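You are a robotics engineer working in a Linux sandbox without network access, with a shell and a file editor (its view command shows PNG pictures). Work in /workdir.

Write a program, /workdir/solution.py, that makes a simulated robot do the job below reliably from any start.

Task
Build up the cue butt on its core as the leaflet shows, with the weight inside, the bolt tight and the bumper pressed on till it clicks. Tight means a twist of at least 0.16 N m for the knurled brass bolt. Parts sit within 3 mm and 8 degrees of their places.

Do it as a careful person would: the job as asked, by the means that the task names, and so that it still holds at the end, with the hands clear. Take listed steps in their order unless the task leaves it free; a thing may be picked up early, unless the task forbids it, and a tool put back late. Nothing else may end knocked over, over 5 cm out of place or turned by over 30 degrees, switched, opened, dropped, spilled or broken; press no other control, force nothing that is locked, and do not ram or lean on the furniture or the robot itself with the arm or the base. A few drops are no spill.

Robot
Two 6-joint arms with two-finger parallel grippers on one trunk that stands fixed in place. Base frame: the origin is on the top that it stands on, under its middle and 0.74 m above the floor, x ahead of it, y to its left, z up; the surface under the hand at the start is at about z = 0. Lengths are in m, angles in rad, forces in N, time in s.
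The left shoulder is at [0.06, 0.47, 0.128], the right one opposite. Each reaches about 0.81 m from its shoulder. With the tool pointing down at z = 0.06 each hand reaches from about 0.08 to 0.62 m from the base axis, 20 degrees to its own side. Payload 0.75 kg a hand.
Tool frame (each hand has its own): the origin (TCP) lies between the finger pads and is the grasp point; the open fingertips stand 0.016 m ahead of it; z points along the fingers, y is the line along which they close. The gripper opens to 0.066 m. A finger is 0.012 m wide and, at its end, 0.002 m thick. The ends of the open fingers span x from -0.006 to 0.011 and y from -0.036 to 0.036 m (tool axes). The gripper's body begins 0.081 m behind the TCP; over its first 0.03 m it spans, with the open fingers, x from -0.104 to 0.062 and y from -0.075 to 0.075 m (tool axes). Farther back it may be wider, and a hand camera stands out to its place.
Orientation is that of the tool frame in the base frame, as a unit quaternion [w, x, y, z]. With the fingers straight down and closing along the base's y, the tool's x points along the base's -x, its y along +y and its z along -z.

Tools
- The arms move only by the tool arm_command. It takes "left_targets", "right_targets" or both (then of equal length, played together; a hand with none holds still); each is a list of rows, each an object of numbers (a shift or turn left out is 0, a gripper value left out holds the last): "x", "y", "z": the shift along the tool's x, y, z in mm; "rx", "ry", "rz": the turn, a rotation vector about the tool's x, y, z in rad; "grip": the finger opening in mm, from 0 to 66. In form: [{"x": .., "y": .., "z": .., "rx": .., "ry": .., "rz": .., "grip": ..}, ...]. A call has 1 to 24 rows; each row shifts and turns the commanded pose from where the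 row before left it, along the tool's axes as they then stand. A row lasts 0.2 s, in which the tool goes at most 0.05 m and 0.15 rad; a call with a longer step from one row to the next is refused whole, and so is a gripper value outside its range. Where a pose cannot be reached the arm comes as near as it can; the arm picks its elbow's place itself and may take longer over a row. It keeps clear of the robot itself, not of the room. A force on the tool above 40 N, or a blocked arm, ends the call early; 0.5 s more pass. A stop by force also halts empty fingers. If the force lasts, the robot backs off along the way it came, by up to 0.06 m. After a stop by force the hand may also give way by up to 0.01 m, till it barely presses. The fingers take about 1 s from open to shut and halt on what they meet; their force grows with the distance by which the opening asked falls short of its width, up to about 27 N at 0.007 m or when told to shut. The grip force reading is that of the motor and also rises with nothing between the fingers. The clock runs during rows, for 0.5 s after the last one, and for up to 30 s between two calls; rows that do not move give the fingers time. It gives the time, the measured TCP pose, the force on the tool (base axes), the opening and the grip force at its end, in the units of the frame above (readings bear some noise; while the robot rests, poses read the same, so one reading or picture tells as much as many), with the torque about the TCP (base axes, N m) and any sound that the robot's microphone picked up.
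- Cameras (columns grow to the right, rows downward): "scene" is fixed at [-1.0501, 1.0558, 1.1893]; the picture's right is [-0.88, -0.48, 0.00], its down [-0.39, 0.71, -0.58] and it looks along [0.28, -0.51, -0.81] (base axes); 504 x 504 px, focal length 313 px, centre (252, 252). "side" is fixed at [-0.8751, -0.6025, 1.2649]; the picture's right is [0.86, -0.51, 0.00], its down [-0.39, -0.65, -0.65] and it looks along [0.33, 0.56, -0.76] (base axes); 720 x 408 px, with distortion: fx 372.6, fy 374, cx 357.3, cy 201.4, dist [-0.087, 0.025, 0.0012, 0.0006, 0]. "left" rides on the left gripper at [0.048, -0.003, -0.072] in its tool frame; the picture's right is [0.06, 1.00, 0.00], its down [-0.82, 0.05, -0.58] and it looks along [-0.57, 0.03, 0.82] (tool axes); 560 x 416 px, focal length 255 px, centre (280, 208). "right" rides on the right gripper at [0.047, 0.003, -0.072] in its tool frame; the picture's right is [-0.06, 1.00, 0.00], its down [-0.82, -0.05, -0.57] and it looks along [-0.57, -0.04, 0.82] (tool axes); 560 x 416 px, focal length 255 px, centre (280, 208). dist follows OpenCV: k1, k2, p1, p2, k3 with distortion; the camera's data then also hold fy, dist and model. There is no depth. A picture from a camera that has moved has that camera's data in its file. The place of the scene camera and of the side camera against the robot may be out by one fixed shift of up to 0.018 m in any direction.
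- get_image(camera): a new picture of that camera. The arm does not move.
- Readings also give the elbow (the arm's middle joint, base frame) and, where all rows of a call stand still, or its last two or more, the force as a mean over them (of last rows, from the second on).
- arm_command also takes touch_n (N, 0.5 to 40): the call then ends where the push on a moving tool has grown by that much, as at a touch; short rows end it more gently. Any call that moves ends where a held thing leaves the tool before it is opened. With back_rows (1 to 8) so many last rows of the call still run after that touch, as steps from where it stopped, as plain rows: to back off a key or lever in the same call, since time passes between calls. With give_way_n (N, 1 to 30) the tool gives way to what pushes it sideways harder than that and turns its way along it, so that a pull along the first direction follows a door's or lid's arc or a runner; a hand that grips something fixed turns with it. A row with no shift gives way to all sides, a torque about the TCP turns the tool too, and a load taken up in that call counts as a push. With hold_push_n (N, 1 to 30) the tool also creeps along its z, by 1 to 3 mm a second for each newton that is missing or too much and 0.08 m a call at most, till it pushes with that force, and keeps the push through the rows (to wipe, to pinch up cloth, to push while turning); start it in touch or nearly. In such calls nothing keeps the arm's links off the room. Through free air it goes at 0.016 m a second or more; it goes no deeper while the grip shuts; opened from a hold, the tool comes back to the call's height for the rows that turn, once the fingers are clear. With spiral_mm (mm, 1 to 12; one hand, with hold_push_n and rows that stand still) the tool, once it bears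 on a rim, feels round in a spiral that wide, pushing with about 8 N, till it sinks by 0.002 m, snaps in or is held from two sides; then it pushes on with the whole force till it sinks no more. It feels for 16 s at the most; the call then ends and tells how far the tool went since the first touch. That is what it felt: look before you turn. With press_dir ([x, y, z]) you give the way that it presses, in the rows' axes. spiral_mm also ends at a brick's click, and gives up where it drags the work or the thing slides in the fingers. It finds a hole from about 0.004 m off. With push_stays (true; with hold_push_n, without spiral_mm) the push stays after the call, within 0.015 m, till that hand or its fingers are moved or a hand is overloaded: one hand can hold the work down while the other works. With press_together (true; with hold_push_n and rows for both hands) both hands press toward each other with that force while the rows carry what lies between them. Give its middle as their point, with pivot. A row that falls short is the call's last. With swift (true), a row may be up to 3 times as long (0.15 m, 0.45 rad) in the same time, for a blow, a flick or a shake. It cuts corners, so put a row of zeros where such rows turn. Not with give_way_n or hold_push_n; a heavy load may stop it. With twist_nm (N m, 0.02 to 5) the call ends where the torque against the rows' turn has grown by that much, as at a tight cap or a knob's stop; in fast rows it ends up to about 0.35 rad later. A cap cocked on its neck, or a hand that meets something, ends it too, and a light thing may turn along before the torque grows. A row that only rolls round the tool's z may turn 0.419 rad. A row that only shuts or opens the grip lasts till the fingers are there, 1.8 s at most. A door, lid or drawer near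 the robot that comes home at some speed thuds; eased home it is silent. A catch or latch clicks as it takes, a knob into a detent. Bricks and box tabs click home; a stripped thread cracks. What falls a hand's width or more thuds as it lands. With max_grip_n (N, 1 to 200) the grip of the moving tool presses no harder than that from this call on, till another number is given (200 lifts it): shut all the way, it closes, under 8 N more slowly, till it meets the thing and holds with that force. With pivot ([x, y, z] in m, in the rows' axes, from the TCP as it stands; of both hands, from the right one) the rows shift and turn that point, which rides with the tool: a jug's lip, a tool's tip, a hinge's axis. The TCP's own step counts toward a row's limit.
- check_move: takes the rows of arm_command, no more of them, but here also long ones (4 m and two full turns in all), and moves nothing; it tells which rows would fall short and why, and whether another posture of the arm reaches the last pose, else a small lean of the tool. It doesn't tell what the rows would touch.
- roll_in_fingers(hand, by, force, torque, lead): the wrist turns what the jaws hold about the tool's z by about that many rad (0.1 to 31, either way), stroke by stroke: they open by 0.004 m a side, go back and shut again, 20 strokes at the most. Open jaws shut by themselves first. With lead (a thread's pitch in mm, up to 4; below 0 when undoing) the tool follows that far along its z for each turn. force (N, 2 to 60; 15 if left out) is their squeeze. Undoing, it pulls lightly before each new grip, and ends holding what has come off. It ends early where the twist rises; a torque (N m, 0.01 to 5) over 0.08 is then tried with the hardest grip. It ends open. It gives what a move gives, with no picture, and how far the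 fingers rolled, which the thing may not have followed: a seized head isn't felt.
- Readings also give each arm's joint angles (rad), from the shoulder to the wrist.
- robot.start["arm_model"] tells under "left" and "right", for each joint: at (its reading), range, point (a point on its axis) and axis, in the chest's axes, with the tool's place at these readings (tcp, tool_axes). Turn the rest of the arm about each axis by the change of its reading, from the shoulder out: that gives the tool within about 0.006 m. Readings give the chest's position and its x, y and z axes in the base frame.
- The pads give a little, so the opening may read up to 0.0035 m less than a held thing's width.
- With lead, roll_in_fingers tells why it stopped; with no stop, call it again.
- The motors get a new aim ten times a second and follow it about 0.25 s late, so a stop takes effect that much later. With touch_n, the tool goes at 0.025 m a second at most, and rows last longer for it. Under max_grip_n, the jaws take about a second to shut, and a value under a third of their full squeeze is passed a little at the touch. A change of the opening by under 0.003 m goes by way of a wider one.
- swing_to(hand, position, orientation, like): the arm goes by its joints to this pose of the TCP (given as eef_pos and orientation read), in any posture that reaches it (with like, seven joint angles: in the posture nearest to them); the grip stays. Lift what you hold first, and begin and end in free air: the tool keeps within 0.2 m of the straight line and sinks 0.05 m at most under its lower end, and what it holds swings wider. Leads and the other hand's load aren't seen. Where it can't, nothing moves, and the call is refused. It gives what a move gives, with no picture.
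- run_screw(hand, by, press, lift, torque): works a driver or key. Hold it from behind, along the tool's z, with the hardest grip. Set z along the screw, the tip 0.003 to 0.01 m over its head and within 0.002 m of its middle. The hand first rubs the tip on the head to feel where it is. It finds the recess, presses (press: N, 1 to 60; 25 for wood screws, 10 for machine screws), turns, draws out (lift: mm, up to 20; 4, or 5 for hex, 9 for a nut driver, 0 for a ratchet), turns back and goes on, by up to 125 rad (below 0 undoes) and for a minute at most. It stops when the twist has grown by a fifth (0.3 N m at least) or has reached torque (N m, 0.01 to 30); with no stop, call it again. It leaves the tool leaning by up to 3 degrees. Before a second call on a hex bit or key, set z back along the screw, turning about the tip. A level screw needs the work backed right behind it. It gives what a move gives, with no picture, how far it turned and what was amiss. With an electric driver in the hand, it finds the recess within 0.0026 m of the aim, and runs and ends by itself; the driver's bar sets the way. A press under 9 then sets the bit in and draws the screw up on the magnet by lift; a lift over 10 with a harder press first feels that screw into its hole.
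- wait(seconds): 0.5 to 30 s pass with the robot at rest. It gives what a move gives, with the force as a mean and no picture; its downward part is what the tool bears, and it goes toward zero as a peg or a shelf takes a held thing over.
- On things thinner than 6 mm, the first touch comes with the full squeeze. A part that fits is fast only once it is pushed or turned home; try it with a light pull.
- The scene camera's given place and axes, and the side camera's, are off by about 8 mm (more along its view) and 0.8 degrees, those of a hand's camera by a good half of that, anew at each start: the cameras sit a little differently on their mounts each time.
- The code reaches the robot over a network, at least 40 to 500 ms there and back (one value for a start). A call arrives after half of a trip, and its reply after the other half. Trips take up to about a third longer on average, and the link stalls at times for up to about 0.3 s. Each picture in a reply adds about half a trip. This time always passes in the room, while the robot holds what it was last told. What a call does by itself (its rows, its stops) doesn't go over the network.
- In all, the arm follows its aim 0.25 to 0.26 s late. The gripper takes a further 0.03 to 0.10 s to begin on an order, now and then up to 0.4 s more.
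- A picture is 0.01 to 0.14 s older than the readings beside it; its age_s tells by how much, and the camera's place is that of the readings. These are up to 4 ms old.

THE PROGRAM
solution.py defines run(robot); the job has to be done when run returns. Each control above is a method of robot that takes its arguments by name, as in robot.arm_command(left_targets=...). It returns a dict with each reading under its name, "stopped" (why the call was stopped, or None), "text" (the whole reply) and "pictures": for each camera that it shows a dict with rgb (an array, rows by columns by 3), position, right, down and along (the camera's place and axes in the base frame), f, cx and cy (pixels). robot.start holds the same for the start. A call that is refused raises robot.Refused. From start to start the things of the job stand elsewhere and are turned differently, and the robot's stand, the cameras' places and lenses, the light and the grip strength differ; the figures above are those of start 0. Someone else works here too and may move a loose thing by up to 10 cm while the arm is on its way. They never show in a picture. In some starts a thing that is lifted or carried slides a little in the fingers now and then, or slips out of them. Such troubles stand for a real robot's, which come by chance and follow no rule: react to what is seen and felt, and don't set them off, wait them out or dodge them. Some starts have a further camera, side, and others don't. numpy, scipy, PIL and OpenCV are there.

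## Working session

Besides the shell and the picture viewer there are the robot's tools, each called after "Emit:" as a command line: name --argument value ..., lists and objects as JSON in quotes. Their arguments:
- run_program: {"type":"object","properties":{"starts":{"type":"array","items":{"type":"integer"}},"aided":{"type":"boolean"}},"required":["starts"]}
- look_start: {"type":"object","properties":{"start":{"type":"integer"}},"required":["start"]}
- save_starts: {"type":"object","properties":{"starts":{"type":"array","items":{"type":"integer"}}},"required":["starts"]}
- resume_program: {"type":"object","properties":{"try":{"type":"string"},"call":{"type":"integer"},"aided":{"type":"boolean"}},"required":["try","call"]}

Start 0 reads:
time_s: 0.0
left_eef_pos: [0.3005, 0.4707, 0.3219]
left_orientation: [-0.009, 0.002, 1.0, 0.001]
left_ft_force: [-0.1, 0.0, 0.9]
left_torque: [0.01, -0.05, 0.01]
left_width: 0.0658
left_gripper_force: 0.0
left_joint angles: [-0.002, -0.335, 0.0, 1.597, -0.002, 1.895, -0.005]
left_elbow: [0.0223, 0.4694, 0.4327]
right_eef_pos: [0.2731, -0.2257, 0.3282]
right_orientation: [-0.006, -0.001, 1.0, -0.006]
right_ft_force: [0.2, 0.1, 0.2]
right_torque: [0.01, 0.03, 0.02]
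right_width: 0.0662
right_gripper_force: 0.0
right_joint angles: [0.853, -0.051, 0.0, 1.292, 0.002, 1.92, 0.85]
right_elbow: [0.0892, -0.4357, 0.4282]
chest position: [-0.0001, 0.0, 0.128]
chest axes: [[1.0, -0.0004, 0.0], [0.0004, 1.0, 0.0], [0.0, 0.0, 1.0]]
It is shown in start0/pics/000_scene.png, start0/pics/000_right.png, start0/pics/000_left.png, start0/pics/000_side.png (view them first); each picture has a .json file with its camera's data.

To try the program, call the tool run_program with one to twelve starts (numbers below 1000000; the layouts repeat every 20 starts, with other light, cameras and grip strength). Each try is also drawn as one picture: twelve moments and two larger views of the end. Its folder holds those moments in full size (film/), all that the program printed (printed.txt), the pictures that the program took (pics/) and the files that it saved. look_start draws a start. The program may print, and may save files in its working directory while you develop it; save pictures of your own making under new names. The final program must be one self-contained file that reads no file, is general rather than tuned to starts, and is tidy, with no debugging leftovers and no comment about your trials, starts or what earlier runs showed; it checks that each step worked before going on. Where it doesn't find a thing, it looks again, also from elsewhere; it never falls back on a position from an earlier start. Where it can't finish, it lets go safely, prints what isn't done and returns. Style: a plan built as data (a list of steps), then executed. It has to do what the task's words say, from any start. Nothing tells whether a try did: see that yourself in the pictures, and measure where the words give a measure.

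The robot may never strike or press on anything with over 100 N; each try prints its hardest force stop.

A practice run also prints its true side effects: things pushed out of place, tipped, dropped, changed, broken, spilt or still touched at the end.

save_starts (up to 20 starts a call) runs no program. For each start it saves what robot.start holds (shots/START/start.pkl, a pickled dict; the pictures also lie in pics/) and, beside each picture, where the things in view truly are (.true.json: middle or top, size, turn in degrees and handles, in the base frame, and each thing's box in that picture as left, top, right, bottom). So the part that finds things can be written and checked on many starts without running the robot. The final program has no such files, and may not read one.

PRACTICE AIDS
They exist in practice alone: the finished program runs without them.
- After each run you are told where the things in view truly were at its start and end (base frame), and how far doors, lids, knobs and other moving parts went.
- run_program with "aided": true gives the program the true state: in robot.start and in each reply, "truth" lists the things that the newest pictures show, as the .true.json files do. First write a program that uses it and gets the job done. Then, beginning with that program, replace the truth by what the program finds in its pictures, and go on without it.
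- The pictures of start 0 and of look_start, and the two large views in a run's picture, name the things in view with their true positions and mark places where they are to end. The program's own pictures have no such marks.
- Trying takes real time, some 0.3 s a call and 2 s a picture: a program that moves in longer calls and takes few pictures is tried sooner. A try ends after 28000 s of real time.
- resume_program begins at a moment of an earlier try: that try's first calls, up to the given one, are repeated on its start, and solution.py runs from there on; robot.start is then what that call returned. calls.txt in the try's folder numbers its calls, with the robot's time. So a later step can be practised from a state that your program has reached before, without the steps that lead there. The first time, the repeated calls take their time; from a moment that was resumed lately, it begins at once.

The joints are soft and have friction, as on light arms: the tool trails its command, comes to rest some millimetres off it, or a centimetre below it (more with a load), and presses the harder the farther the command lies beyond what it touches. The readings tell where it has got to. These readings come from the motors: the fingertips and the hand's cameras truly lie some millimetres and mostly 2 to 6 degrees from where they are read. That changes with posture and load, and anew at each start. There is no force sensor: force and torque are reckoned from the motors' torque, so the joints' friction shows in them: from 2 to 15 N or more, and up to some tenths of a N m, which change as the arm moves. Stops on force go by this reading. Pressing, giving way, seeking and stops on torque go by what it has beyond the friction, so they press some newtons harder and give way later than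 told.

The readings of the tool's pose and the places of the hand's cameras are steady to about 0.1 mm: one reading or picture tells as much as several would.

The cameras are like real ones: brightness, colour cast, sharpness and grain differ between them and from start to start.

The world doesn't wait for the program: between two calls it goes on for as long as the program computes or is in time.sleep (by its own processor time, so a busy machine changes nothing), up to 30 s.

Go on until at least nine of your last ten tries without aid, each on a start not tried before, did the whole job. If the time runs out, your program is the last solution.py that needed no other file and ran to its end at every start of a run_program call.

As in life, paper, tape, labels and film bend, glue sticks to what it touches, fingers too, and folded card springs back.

```bash
cd /workdir; ls -laR . | head -50; for f in start0/pics/*.json; do echo $f; cat $f; echo; done; nproc; free -g; python3 --version
```

```text
.:
total 16
drwxr-xr-x  4 agent agent 4096 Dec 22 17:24 .
drwxr-xr-x 22 root  root  4096 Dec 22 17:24 ..
drwxr-xr-x  2 agent agent 4096 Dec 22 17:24 pics
drwxr-xr-x  3 agent agent 4096 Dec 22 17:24 start0

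./pics:
total 8
drwxr-xr-x 2 agent agent 4096 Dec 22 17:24 .
drwxr-xr-x 4 agent agent 4096 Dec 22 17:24 ..

./start0:
total 12
drwxr-xr-x 3 agent agent 4096 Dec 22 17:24 .
drwxr-xr-x 4 agent agent 4096 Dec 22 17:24 ..
drwxr-xr-x 2 agent agent 4096 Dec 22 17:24 pics

./start0/pics:
total 1388
drwxr-xr-x 2 agent agent   4096 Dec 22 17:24 .
drwxr-xr-x 3 agent agent   4096 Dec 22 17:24 ..
-rw-r--r-- 1 agent agent    198 Jan  1  1970 000_left.json
-rw-r--r-- 1 agent agent 252175 Jan  1  1970 000_left.png
-rw-r--r-- 1 agent agent    197 Jan  1  1970 000_right.json
-rw-r--r-- 1 agent agent 287484 Jan  1  1970 000_right.png
-rw-r--r-- 1 agent agent    200 Jan  1  1970 000_scene.json
-rw-r--r-- 1 agent agent 396421 Jan  1  1970 000_scene.png
-rw-r--r-- 1 agent agent    273 Jan  1  1970 000_side.json
-rw-r--r-- 1 agent agent 451896 Jan  1  1970 000_side.png
start0/pics/000_left.json
{"position": [0.2541, 0.4683, 0.3938], "right": [-0.0556, 0.9984, 0.0032], "down": [0.8265, 0.0443, 0.5612], "along": [0.5602, 0.0338, -0.8277], "f": 254.7, "cx": 280.0, "cy": 208.0, "age_s": 0.021}
start0/pics/000_right.json
{"position": [0.2268, -0.2217, 0.4], "right": [0.0582, 0.9982, -0.0131], "down": [0.824, -0.0406, 0.5651], "along": [0.5637, -0.0437, -0.8249], "f": 254.7, "cx": 280.0, "cy": 208.0, "age_s": 0.018}
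start0/pics/000_scene.json
{"position": [-1.0501, 1.0558, 1.1893], "right": [-0.8784, -0.4779, 0.0], "down": [-0.3882, 0.7135, -0.5833], "along": [0.2788, -0.5123, -0.8123], "f": 313.3, "cx": 252.0, "cy": 252.0, "age_s": 0.094}
start0/pics/000_side.json
{"position": [-0.8751, -0.6025, 1.2649], "right": [0.8574, -0.5146, 0.0], "down": [-0.3913, -0.652, -0.6495], "along": [0.3342, 0.5569, -0.7604], "f": 372.6, "cx": 357.3, "cy": 201.4, "fy": 374.0, "dist": [-0.087, 0.025, 0.0012, 0.0006, 0], "model": "radial", "age_s": 0.1}
2
               total        used        free      shared  buff/cache   available
Mem:               3           0           3           0           0           3
Swap:              0           0           0
Python 3.13.15
```

View /workdir/start0/pics/000_scene.png

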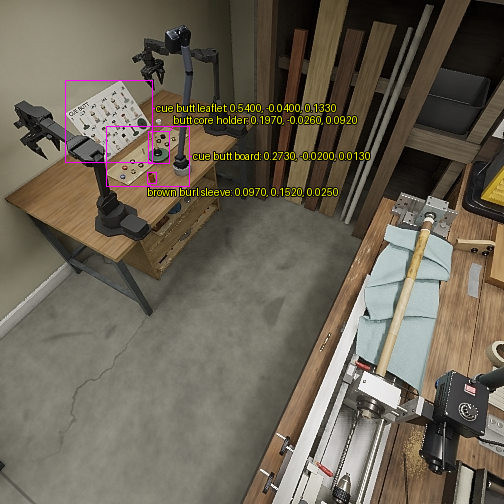

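View /workdir/start0/pics/000_right.png

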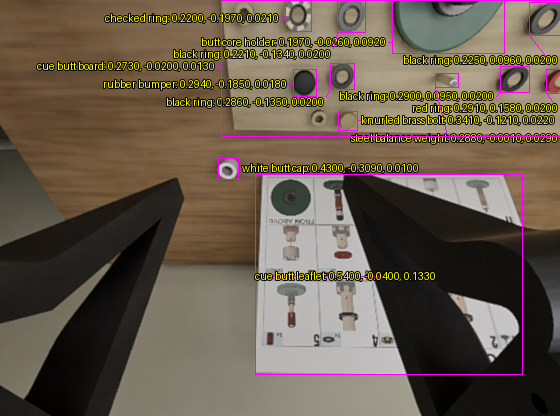

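View /workdir/start0/pics/000_left.png

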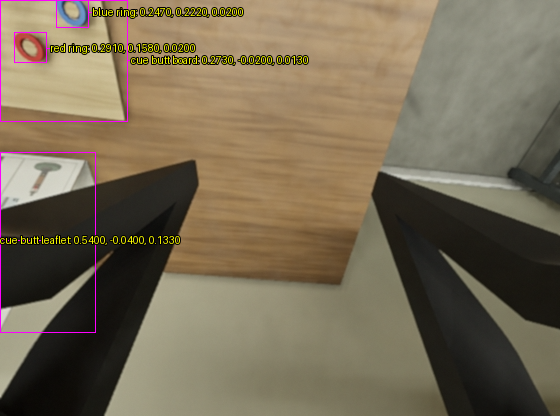

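View /workdir/start0/pics/000_side.png

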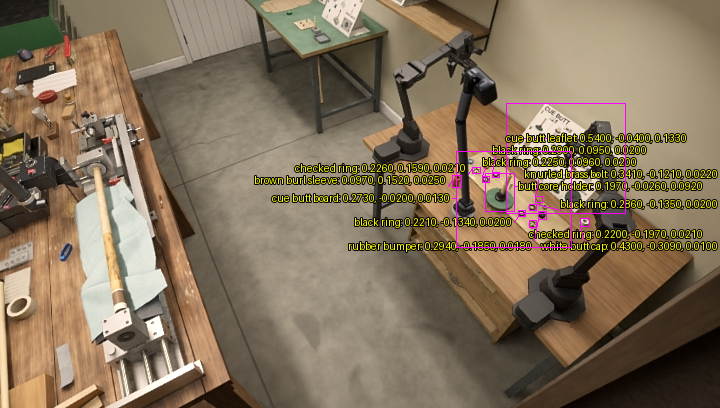

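Emit:
save_starts --starts '[0,1,2,3,4,5,6,7,8,9,10,11,12,13,14,15,16,17,18,19]'

```text
shots/0: start.pkl, pics/000_scene.true.json, pics/000_right.true.json, pics/000_left.true.json, pics/000_side.true.json
shots/1: start.pkl, pics/000_scene.true.json, pics/000_right.true.json, pics/000_left.true.json, pics/000_side.true.json
shots/2: start.pkl, pics/000_scene.true.json, pics/000_right.true.json, pics/000_left.true.json, pics/000_side.true.json
shots/3: start.pkl, pics/000_scene.true.json, pics/000_right.true.json, pics/000_left.true.json, pics/000_side.true.json
shots/4: start.pkl, pics/000_scene.true.json, pics/000_right.true.json, pics/000_left.true.json, pics/000_side.true.json
shots/5: start.pkl, pics/000_scene.true.json, pics/000_right.true.json, pics/000_left.true.json, pics/000_side.true.json
shots/6: start.pkl, pics/000_scene.true.json, pics/000_right.true.json, pics/000_left.true.json, pics/000_side.true.json
shots/7: start.pkl, pics/000_scene.true.json, pics/000_right.true.json, pics/000_left.true.json, pics/000_side.true.json
shots/8: start.pkl, pics/000_scene.true.json, pics/000_right.true.json, pics/000_left.true.json, pics/000_side.true.json
shots/9: start.pkl, pics/000_scene.true.json, pics/000_right.true.json, pics/000_left.true.json, pics/000_side.true.json
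shots/10: start.pkl, pics/000_scene.true.json, pics/000_right.true.json, pics/000_left.true.json, pics/000_side.true.json
shots/11: start.pkl, pics/000_scene.true.json, pics/000_right.true.json, pics/000_left.true.json, pics/000_side.true.json
shots/12: start.pkl, pics/000_scene.true.json, pics/000_right.true.json, pics/000_left.true.json, pics/000_side.true.json
shots/13: start.pkl, pics/000_scene.true.json, pics/000_right.true.json, pics/000_left.true.json, pics/000_side.true.json
shots/14: start.pkl, pics/000_scene.true.json, pics/000_right.true.json, pics/000_left.true.json, pics/000_side.true.json
shots/15: start.pkl, pics/000_scene.true.json, pics/000_right.true.json, pics/000_left.true.json, pics/000_side.true.json
shots/16: start.pkl, pics/000_scene.true.json, pics/000_right.true.json, pics/000_left.true.json, pics/000_side.true.json
shots/17: start.pkl, pics/000_scene.true.json, pics/000_right.true.json, pics/000_left.true.json, pics/000_side.true.json
shots/18: start.pkl, pics/000_scene.true.json, pics/000_right.true.json, pics/000_left.true.json, pics/000_side.true.json
shots/19: start.pkl, pics/000_scene.true.json, pics/000_right.true.json, pics/000_left.true.json, pics/000_side.true.json
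```

```bash
cd /workdir; ls -la shots/0 shots/0/pics; cat shots/0/pics/000_side.true.json; echo; cat shots/0/pics/000_right.true.json; echo; python3 -c "
import pickle
s=pickle.load(open('shots/0/start.pkl','rb'))
for k,v in s.items():
    if k=='pictures':
        for c,p in v.items(): print(c,{a:(b.shape if a=='rgb' else b) for a,b in p.items()})
    else: print(k,repr(v))
"
```

```text
shots/0:
total 2988
drwxr-xr-x  3 agent agent    4096 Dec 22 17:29 .
drwxr-xr-x 22 agent agent    4096 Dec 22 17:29 ..
drwxr-xr-x  2 agent agent    4096 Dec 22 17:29 pics
-rw-r--r--  1 agent agent 3046258 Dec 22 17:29 start.pkl

shots/0/pics:
total 1388
drwxr-xr-x 2 agent agent   4096 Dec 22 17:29 .
drwxr-xr-x 3 agent agent   4096 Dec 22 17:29 ..
-rw-r--r-- 1 agent agent    198 Jan  1  1970 000_left.json
-rw-r--r-- 1 agent agent 258558 Jan  1  1970 000_left.png
-rw-r--r-- 1 agent agent   2423 Jan  1  1970 000_left.true.json
-rw-r--r-- 1 agent agent    197 Jan  1  1970 000_right.json
-rw-r--r-- 1 agent agent 272619 Jan  1  1970 000_right.png
-rw-r--r-- 1 agent agent   2676 Jan  1  1970 000_right.true.json
-rw-r--r-- 1 agent agent    200 Jan  1  1970 000_scene.json
-rw-r--r-- 1 agent agent 393635 Jan  1  1970 000_scene.png
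-rw-r--r-- 1 agent agent   2437 Jan  1  1970 000_scene.true.json
-rw-r--r-- 1 agent agent    273 Jan  1  1970 000_side.json
-rw-r--r-- 1 agent agent 444246 Jan  1  1970 000_side.png
-rw-r--r-- 1 agent agent   2700 Jan  1  1970 000_side.true.json
{"time_s": 0.0, "things": [{"name": "butt core holder", "centre": [0.197, -0.026, 0.092], "size": [0.124, 0.124, 0.165], "yaw": -95.0, "tilt": 0, "foot_top_z": [0.009, 0.174], "box": [485, 173, 514, 211]}, {"name": "black ring", "centre": [0.225, 0.096, 0.02], "size": [0.03, 0.03, 0.005], "yaw": -91.0, "tilt": 0, "foot_top_z": [0.017, 0.022], "box": [482, 176, 489, 182]}, {"name": "checked ring", "centre": [0.226, 0.159, 0.021], "size": [0.03, 0.03, 0.008], "yaw": -91.0, "tilt": 0, "foot_top_z": [0.017, 0.025], "box": [472, 167, 480, 173]}, {"name": "black ring", "centre": [0.29, 0.095, 0.02], "size": [0.03, 0.03, 0.005], "yaw": -91.0, "tilt": 0, "foot_top_z": [0.017, 0.022], "box": [492, 172, 499, 177]}, {"name": "brown burl sleeve", "centre": [0.097, 0.152, 0.025], "size": [0.03, 0.03, 0.05], "yaw": -20.0, "tilt": 0, "foot_top_z": [0.0, 0.05], "box": [452, 175, 461, 187]}, {"name": "black ring", "centre": [0.221, -0.134, 0.02], "size": [0.03, 0.03, 0.005], "yaw": -91.0, "tilt": 0, "foot_top_z": [0.017, 0.022], "box": [518, 210, 525, 216]}, {"name": "checked ring", "centre": [0.22, -0.197, 0.021], "size": [0.03, 0.03, 0.008], "yaw": -91.0, "tilt": 0, "foot_top_z": [0.017, 0.025], "box": [529, 220, 536, 227]}, {"name": "black ring", "centre": [0.286, -0.135, 0.02], "size": [0.03, 0.03, 0.005], "yaw": -91.0, "tilt": 0, "foot_top_z": [0.017, 0.022], "box": [529, 204, 536, 210]}, {"name": "red ring", "centre": [0.291, 0.158, 0.02], "size": [0.03, 0.03, 0.005], "yaw": -91.0, "tilt": 0, "foot_top_z": [0.017, 0.022]}, {"name": "white butt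 cap", "centre": [0.43, -0.309, 0.01], "size": [0.03, 0.03, 0.02], "yaw": 106.0, "tilt": 0, "foot_top_z": [0.0, 0.02], "box": [580, 218, 589, 226]}, {"name": "steel balance weight", "centre": [0.288, -0.001, 0.029], "size": [0.01, 0.01, 0.04], "yaw": -99.0, "tilt": 0, "foot_top_z": [0.009, 0.049]}, {"name": "knurled brass bolt", "centre": [0.341, -0.121, 0.022], "size": [0.024, 0.024, 0.026], "yaw": 49.0, "tilt": 0, "foot_top_z": [0.009, 0.035], "box": [535, 196, 542, 202]}, {"name": "rubber bumper", "centre": [0.294, -0.185, 0.018], "size": [0.031, 0.031, 0.018], "yaw": -103.0, "tilt": 0, "foot_top_z": [0.009, 0.027], "box": [538, 211, 546, 219]}, {"name": "cue butt board", "centre": [0.273, -0.02, 0.013], "size": [0.54, 0.19, 0.025], "yaw": -91.0, "tilt": 0, "foot_top_z": [0.0, 0.025], "box": [456, 151, 571, 247]}, {"name": "blue ring", "centre": [0.247, 0.222, 0.02], "size": [0.03, 0.03, 0.005], "yaw": -91.0, "tilt": 0, "foot_top_z": [0.017, 0.022]}, {"name": "cue butt leaflet", "centre": [0.54, -0.04, 0.133], "size": [0.42, 0.193, 0.265], "yaw": -90.0, "tilt": 0, "foot_top_z": [0.0, 0.265], "box": [506, 103, 625, 213]}]}
{"time_s": 0.0, "things": [{"name": "butt core holder", "centre": [0.197, -0.026, 0.092], "size": [0.124, 0.124, 0.165], "yaw": -95.0, "tilt": 0, "foot_top_z": [0.009, 0.174], "box": [392, 0, 504, 53]}, {"name": "black ring", "centre": [0.225, 0.096, 0.02], "size": [0.03, 0.03, 0.005], "yaw": -91.0, "tilt": 0, "foot_top_z": [0.017, 0.022], "box": [529, 2, 560, 35]}, {"name": "checked ring", "centre": [0.226, 0.159, 0.021], "size": [0.03, 0.03, 0.008], "yaw": -91.0, "tilt": 0, "foot_top_z": [0.017, 0.025]}, {"name": "black ring", "centre": [0.29, 0.095, 0.02], "size": [0.03, 0.03, 0.005], "yaw": -91.0, "tilt": 0, "foot_top_z": [0.017, 0.022], "box": [500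, 66, 529, 92]}, {"name": "brown burl sleeve", "centre": [0.097, 0.152, 0.025], "size": [0.03, 0.03, 0.05], "yaw": -20.0, "tilt": 0, "foot_top_z": [0.0, 0.05]}, {"name": "black ring", "centre": [0.221, -0.134, 0.02], "size": [0.03, 0.03, 0.005], "yaw": -91.0, "tilt": 0, "foot_top_z": [0.017, 0.022], "box": [337, 0, 365, 32]}, {"name": "checked ring", "centre": [0.22, -0.197, 0.021], "size": [0.03, 0.03, 0.008], "yaw": -91.0, "tilt": 0, "foot_top_z": [0.017, 0.025], "box": [285, 0, 311, 31]}, {"name": "black ring", "centre": [0.286, -0.135, 0.02], "size": [0.03, 0.03, 0.005], "yaw": -91.0, "tilt": 0, "foot_top_z": [0.017, 0.022], "box": [330, 63, 354, 89]}, {"name": "red ring", "centre": [0.291, 0.158, 0.02], "size": [0.03, 0.03, 0.005], "yaw": -91.0, "tilt": 0, "foot_top_z": [0.017, 0.022], "box": [546, 69, 560, 93]}, {"name": "white butt cap", "centre": [0.43, -0.309, 0.01], "size": [0.03, 0.03, 0.02], "yaw": 106.0, "tilt": 0, "foot_top_z": [0.0, 0.02], "box": [218, 158, 238, 179]}, {"name": "steel balance weight", "centre": [0.288, -0.001, 0.029], "size": [0.01, 0.01, 0.04], "yaw": -99.0, "tilt": 0, "foot_top_z": [0.009, 0.049], "box": [435, 73, 458, 87]}, {"name": "knurled brass bolt", "centre": [0.341, -0.121, 0.022], "size": [0.024, 0.024, 0.026], "yaw": 49.0, "tilt": 0, "foot_top_z": [0.009, 0.035], "box": [338, 111, 357, 130]}, {"name": "rubber bumper", "centre": [0.294, -0.185, 0.018], "size": [0.031, 0.031, 0.018], "yaw": -103.0, "tilt": 0, "foot_top_z": [0.009, 0.027], "box": [293, 69, 316, 96]}, {"name": "cue butt board", "centre": [0.273, -0.02, 0.013], "size": [0.54, 0.19, 0.025], "yaw": -91.0, "tilt": 0, "foot_top_z": [0.0, 0.025], "box": [221, 0, 560, 136]}, {"name": "blue ring", "centre": [0.247, 0.222, 0.02], "size": [0.03, 0.03, 0.005], "yaw": -91.0, "tilt":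 0, "foot_top_z": [0.017, 0.022]}, {"name": "cue butt leaflet", "centre": [0.54, -0.04, 0.133], "size": [0.42, 0.193, 0.265], "yaw": -90.0, "tilt": 0, "foot_top_z": [0.0, 0.265], "box": [255, 174, 522, 374]}]}
stopped None
text 'time_s: 0.0\nleft_eef_pos: [0.3005, 0.4707, 0.3219]\nleft_orientation: [-0.009, 0.002, 1.0, 0.001]\nleft_ft_force: [-0.1, 0.0, 0.9]\nleft_torque: [0.01, -0.05, 0.01]\nleft_width: 0.0658\nleft_gripper_force: 0.0\nleft_joint angles: [-0.002, -0.335, 0.0, 1.597, -0.002, 1.895, -0.005]\nleft_elbow: [0.0223, 0.4694, 0.4327]\nright_eef_pos: [0.2731, -0.2257, 0.3282]\nright_orientation: [-0.006, -0.001, 1.0, -0.006]\nright_ft_force: [0.2, 0.1, 0.2]\nright_torque: [0.01, 0.03, 0.02]\nright_width: 0.0662\nright_gripper_force: 0.0\nright_joint angles: [0.853, -0.051, 0.0, 1.292, 0.002, 1.92, 0.85]\nright_elbow: [0.0892, -0.4357, 0.4282]\nchest position: [-0.0001, 0.0, 0.128]\nchest axes: [[1.0, -0.0004, 0.0], [0.0004, 1.0, 0.0], [0.0, 0.0, 1.0]]'
time_s 0.0
left_eef_pos [0.3005, 0.4707, 0.3219]
left_orientation [-0.009, 0.002, 1.0, 0.001]
left_ft_force [-0.1, 0.0, 0.9]
left_torque [0.01, -0.05, 0.01]
left_width 0.0658
left_gripper_force 0.0
left_joint angles [-0.002, -0.335, 0.0, 1.597, -0.002, 1.895, -0.005]
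left_elbow [0.0223, 0.4694, 0.4327]
right_eef_pos [0.2731, -0.2257, 0.3282]
right_orientation [-0.006, -0.001, 1.0, -0.006]
right_ft_force [0.2, 0.1, 0.2]
right_torque [0.01, 0.03, 0.02]
right_width 0.0662
right_gripper_force 0.0
right_joint angles [0.853, -0.051, 0.0, 1.292, 0.002, 1.92, 0.85]
right_elbow [0.0892, -0.4357, 0.4282]
chest position [-0.0001, 0.0, 0.128]
chest axes [[1.0, -0.0004, 0.0], [0.0004, 1.0, 0.0], [0.0, 0.0, 1.0]]
scene {'position': array([-1.0501,  1.0558,  1.1893]), 'right': array([-0.8784, -0.4779,  0.    ]), 'down': array([-0.3882,  0.7135, -0.5833]), 'along': array([ 0.2788, -0.5123, -0.8123]), 'f': 313.3, 'cx': 252.0, 'cy': 252.0, 'age_s': 0.094, 'rgb': (504, 504, 3)}
right {'position': array([ 0.2268, -0.2217,  0.4   ]), 'right': array([ 0.0582,  0.9982, -0.0131]), 'down': array([ 0.824 , -0.0406,  0.5651]), 'along': array([ 0.5637, -0.0437, -0.8249]), 'f': 254.7, 'cx': 280.0, 'cy': 208.0, 'age_s': 0.018, 'rgb': (416, 560, 3)}
left {'position': array([0.2541, 0.4683, 0.3938]), 'right': array([-0.0556,  0.9984,  0.0032]), 'down': array([0.8265, 0.0443, 0.5612]), 'along': array([ 0.5602,  0.0338, -0.8277]), 'f': 254.7, 'cx': 280.0, 'cy': 208.0, 'age_s': 0.021, 'rgb': (416, 560, 3)}
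side {'position': array([-0.8751, -0.6025,  1.2649]), 'right': array([ 0.8574, -0.5146,  0.    ]), 'down': array([-0.3913, -0.652 , -0.6495]), 'along': array([ 0.3342,  0.5569, -0.7604]), 'f': 372.6, 'cx': 357.3, 'cy': 201.4, 'fy': 374.0, 'dist': array([-0.087 ,  0.025 ,  0.0012,  0.0006,  0.    ]), 'model': 'radial', 'age_s': 0.1, 'rgb': (408, 720, 3)}
arm_model {'left': {'at': [-0.00122, -0.33441, 0.0, 1.5975, -0.00157, 1.8963, -0.00593], 'range': [[-3.05433, 3.05433], [-1.81514, 1.22173], [0.0, 0.0], [0.03491, 3.10669], [-3.05433, 3.05433], [-1.8326, 2.19911], [-3.05433, 3.05433]], 'point': [[0.06, 0.47, -0.048], [0.06, 0.47, 0.0], [0.06, 0.47, 0.0], [0.0178, 0.4699, 0.303], [0.2084, 0.4702, 0.3636], [0.3037, 0.4703, 0.3939], [0.3018, 0.4704, 0.2891]], 'axis': [[0.0, 0.0, -1.0], [-0.0012, 1.0, 0.0], [0.0, 0.0, 0.0], [-0.0012, 1.0, 0.0], [-0.953, -0.0012, -0.303], [-0.0017, 1.0, 0.0014], [0.0176, -0.0014, 0.9998]], 'slides': [False, False, False, False, False, False, False], 'tcp': [0.3002, 0.4706, 0.1941], 'tool_axes': [[-0.9999, 0.0034, 0.0168], [0.0034, 1.0, 0.0014], [-0.0168, 0.0014, -0.9999]]}, 'right': {'at': [0.85312, -0.05114, 0.0, 1.29172, 0.00175, 1.91986, 0.85067], 'range': [[-3.05433, 3.05433], [-1.81514, 1.22173], [0.0, 0.0], [0.03491, 3.10669], [-3.05433, 3.05433], [-1.8326, 2.19911], [-3.05433, 3.05433]], 'point': [[0.06, -0.47, -0.048], [0.06, -0.47, 0.0], [0.06, -0.47, 0.0], [0.089, -0.4368, 0.3027], [0.2134, -0.2943, 0.3676], [0.2757, -0.223, 0.4], [0.2742, -0.2244, 0.2953]], 'axis': [[0.0, 0.0, 1.0], [-0.7533, 0.6577, 0.0], [0.0, 0.0, 0.0], [-0.7533, 0.6577, 0.0], [0.6221, 0.7125, 0.3244], [-0.7537, 0.6573, 0.0017], [-0.0135, -0.013, -0.9998]], 'slides': [False, False, False, False, False, False, False], 'tcp': [0.273, -0.2256, 0.2003], 'tool_axes':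 [[-0.9999, -0.002, 0.0127], [-0.0022, 0.9999, -0.0129], [-0.0127, -0.013, -0.9998]]}}
```

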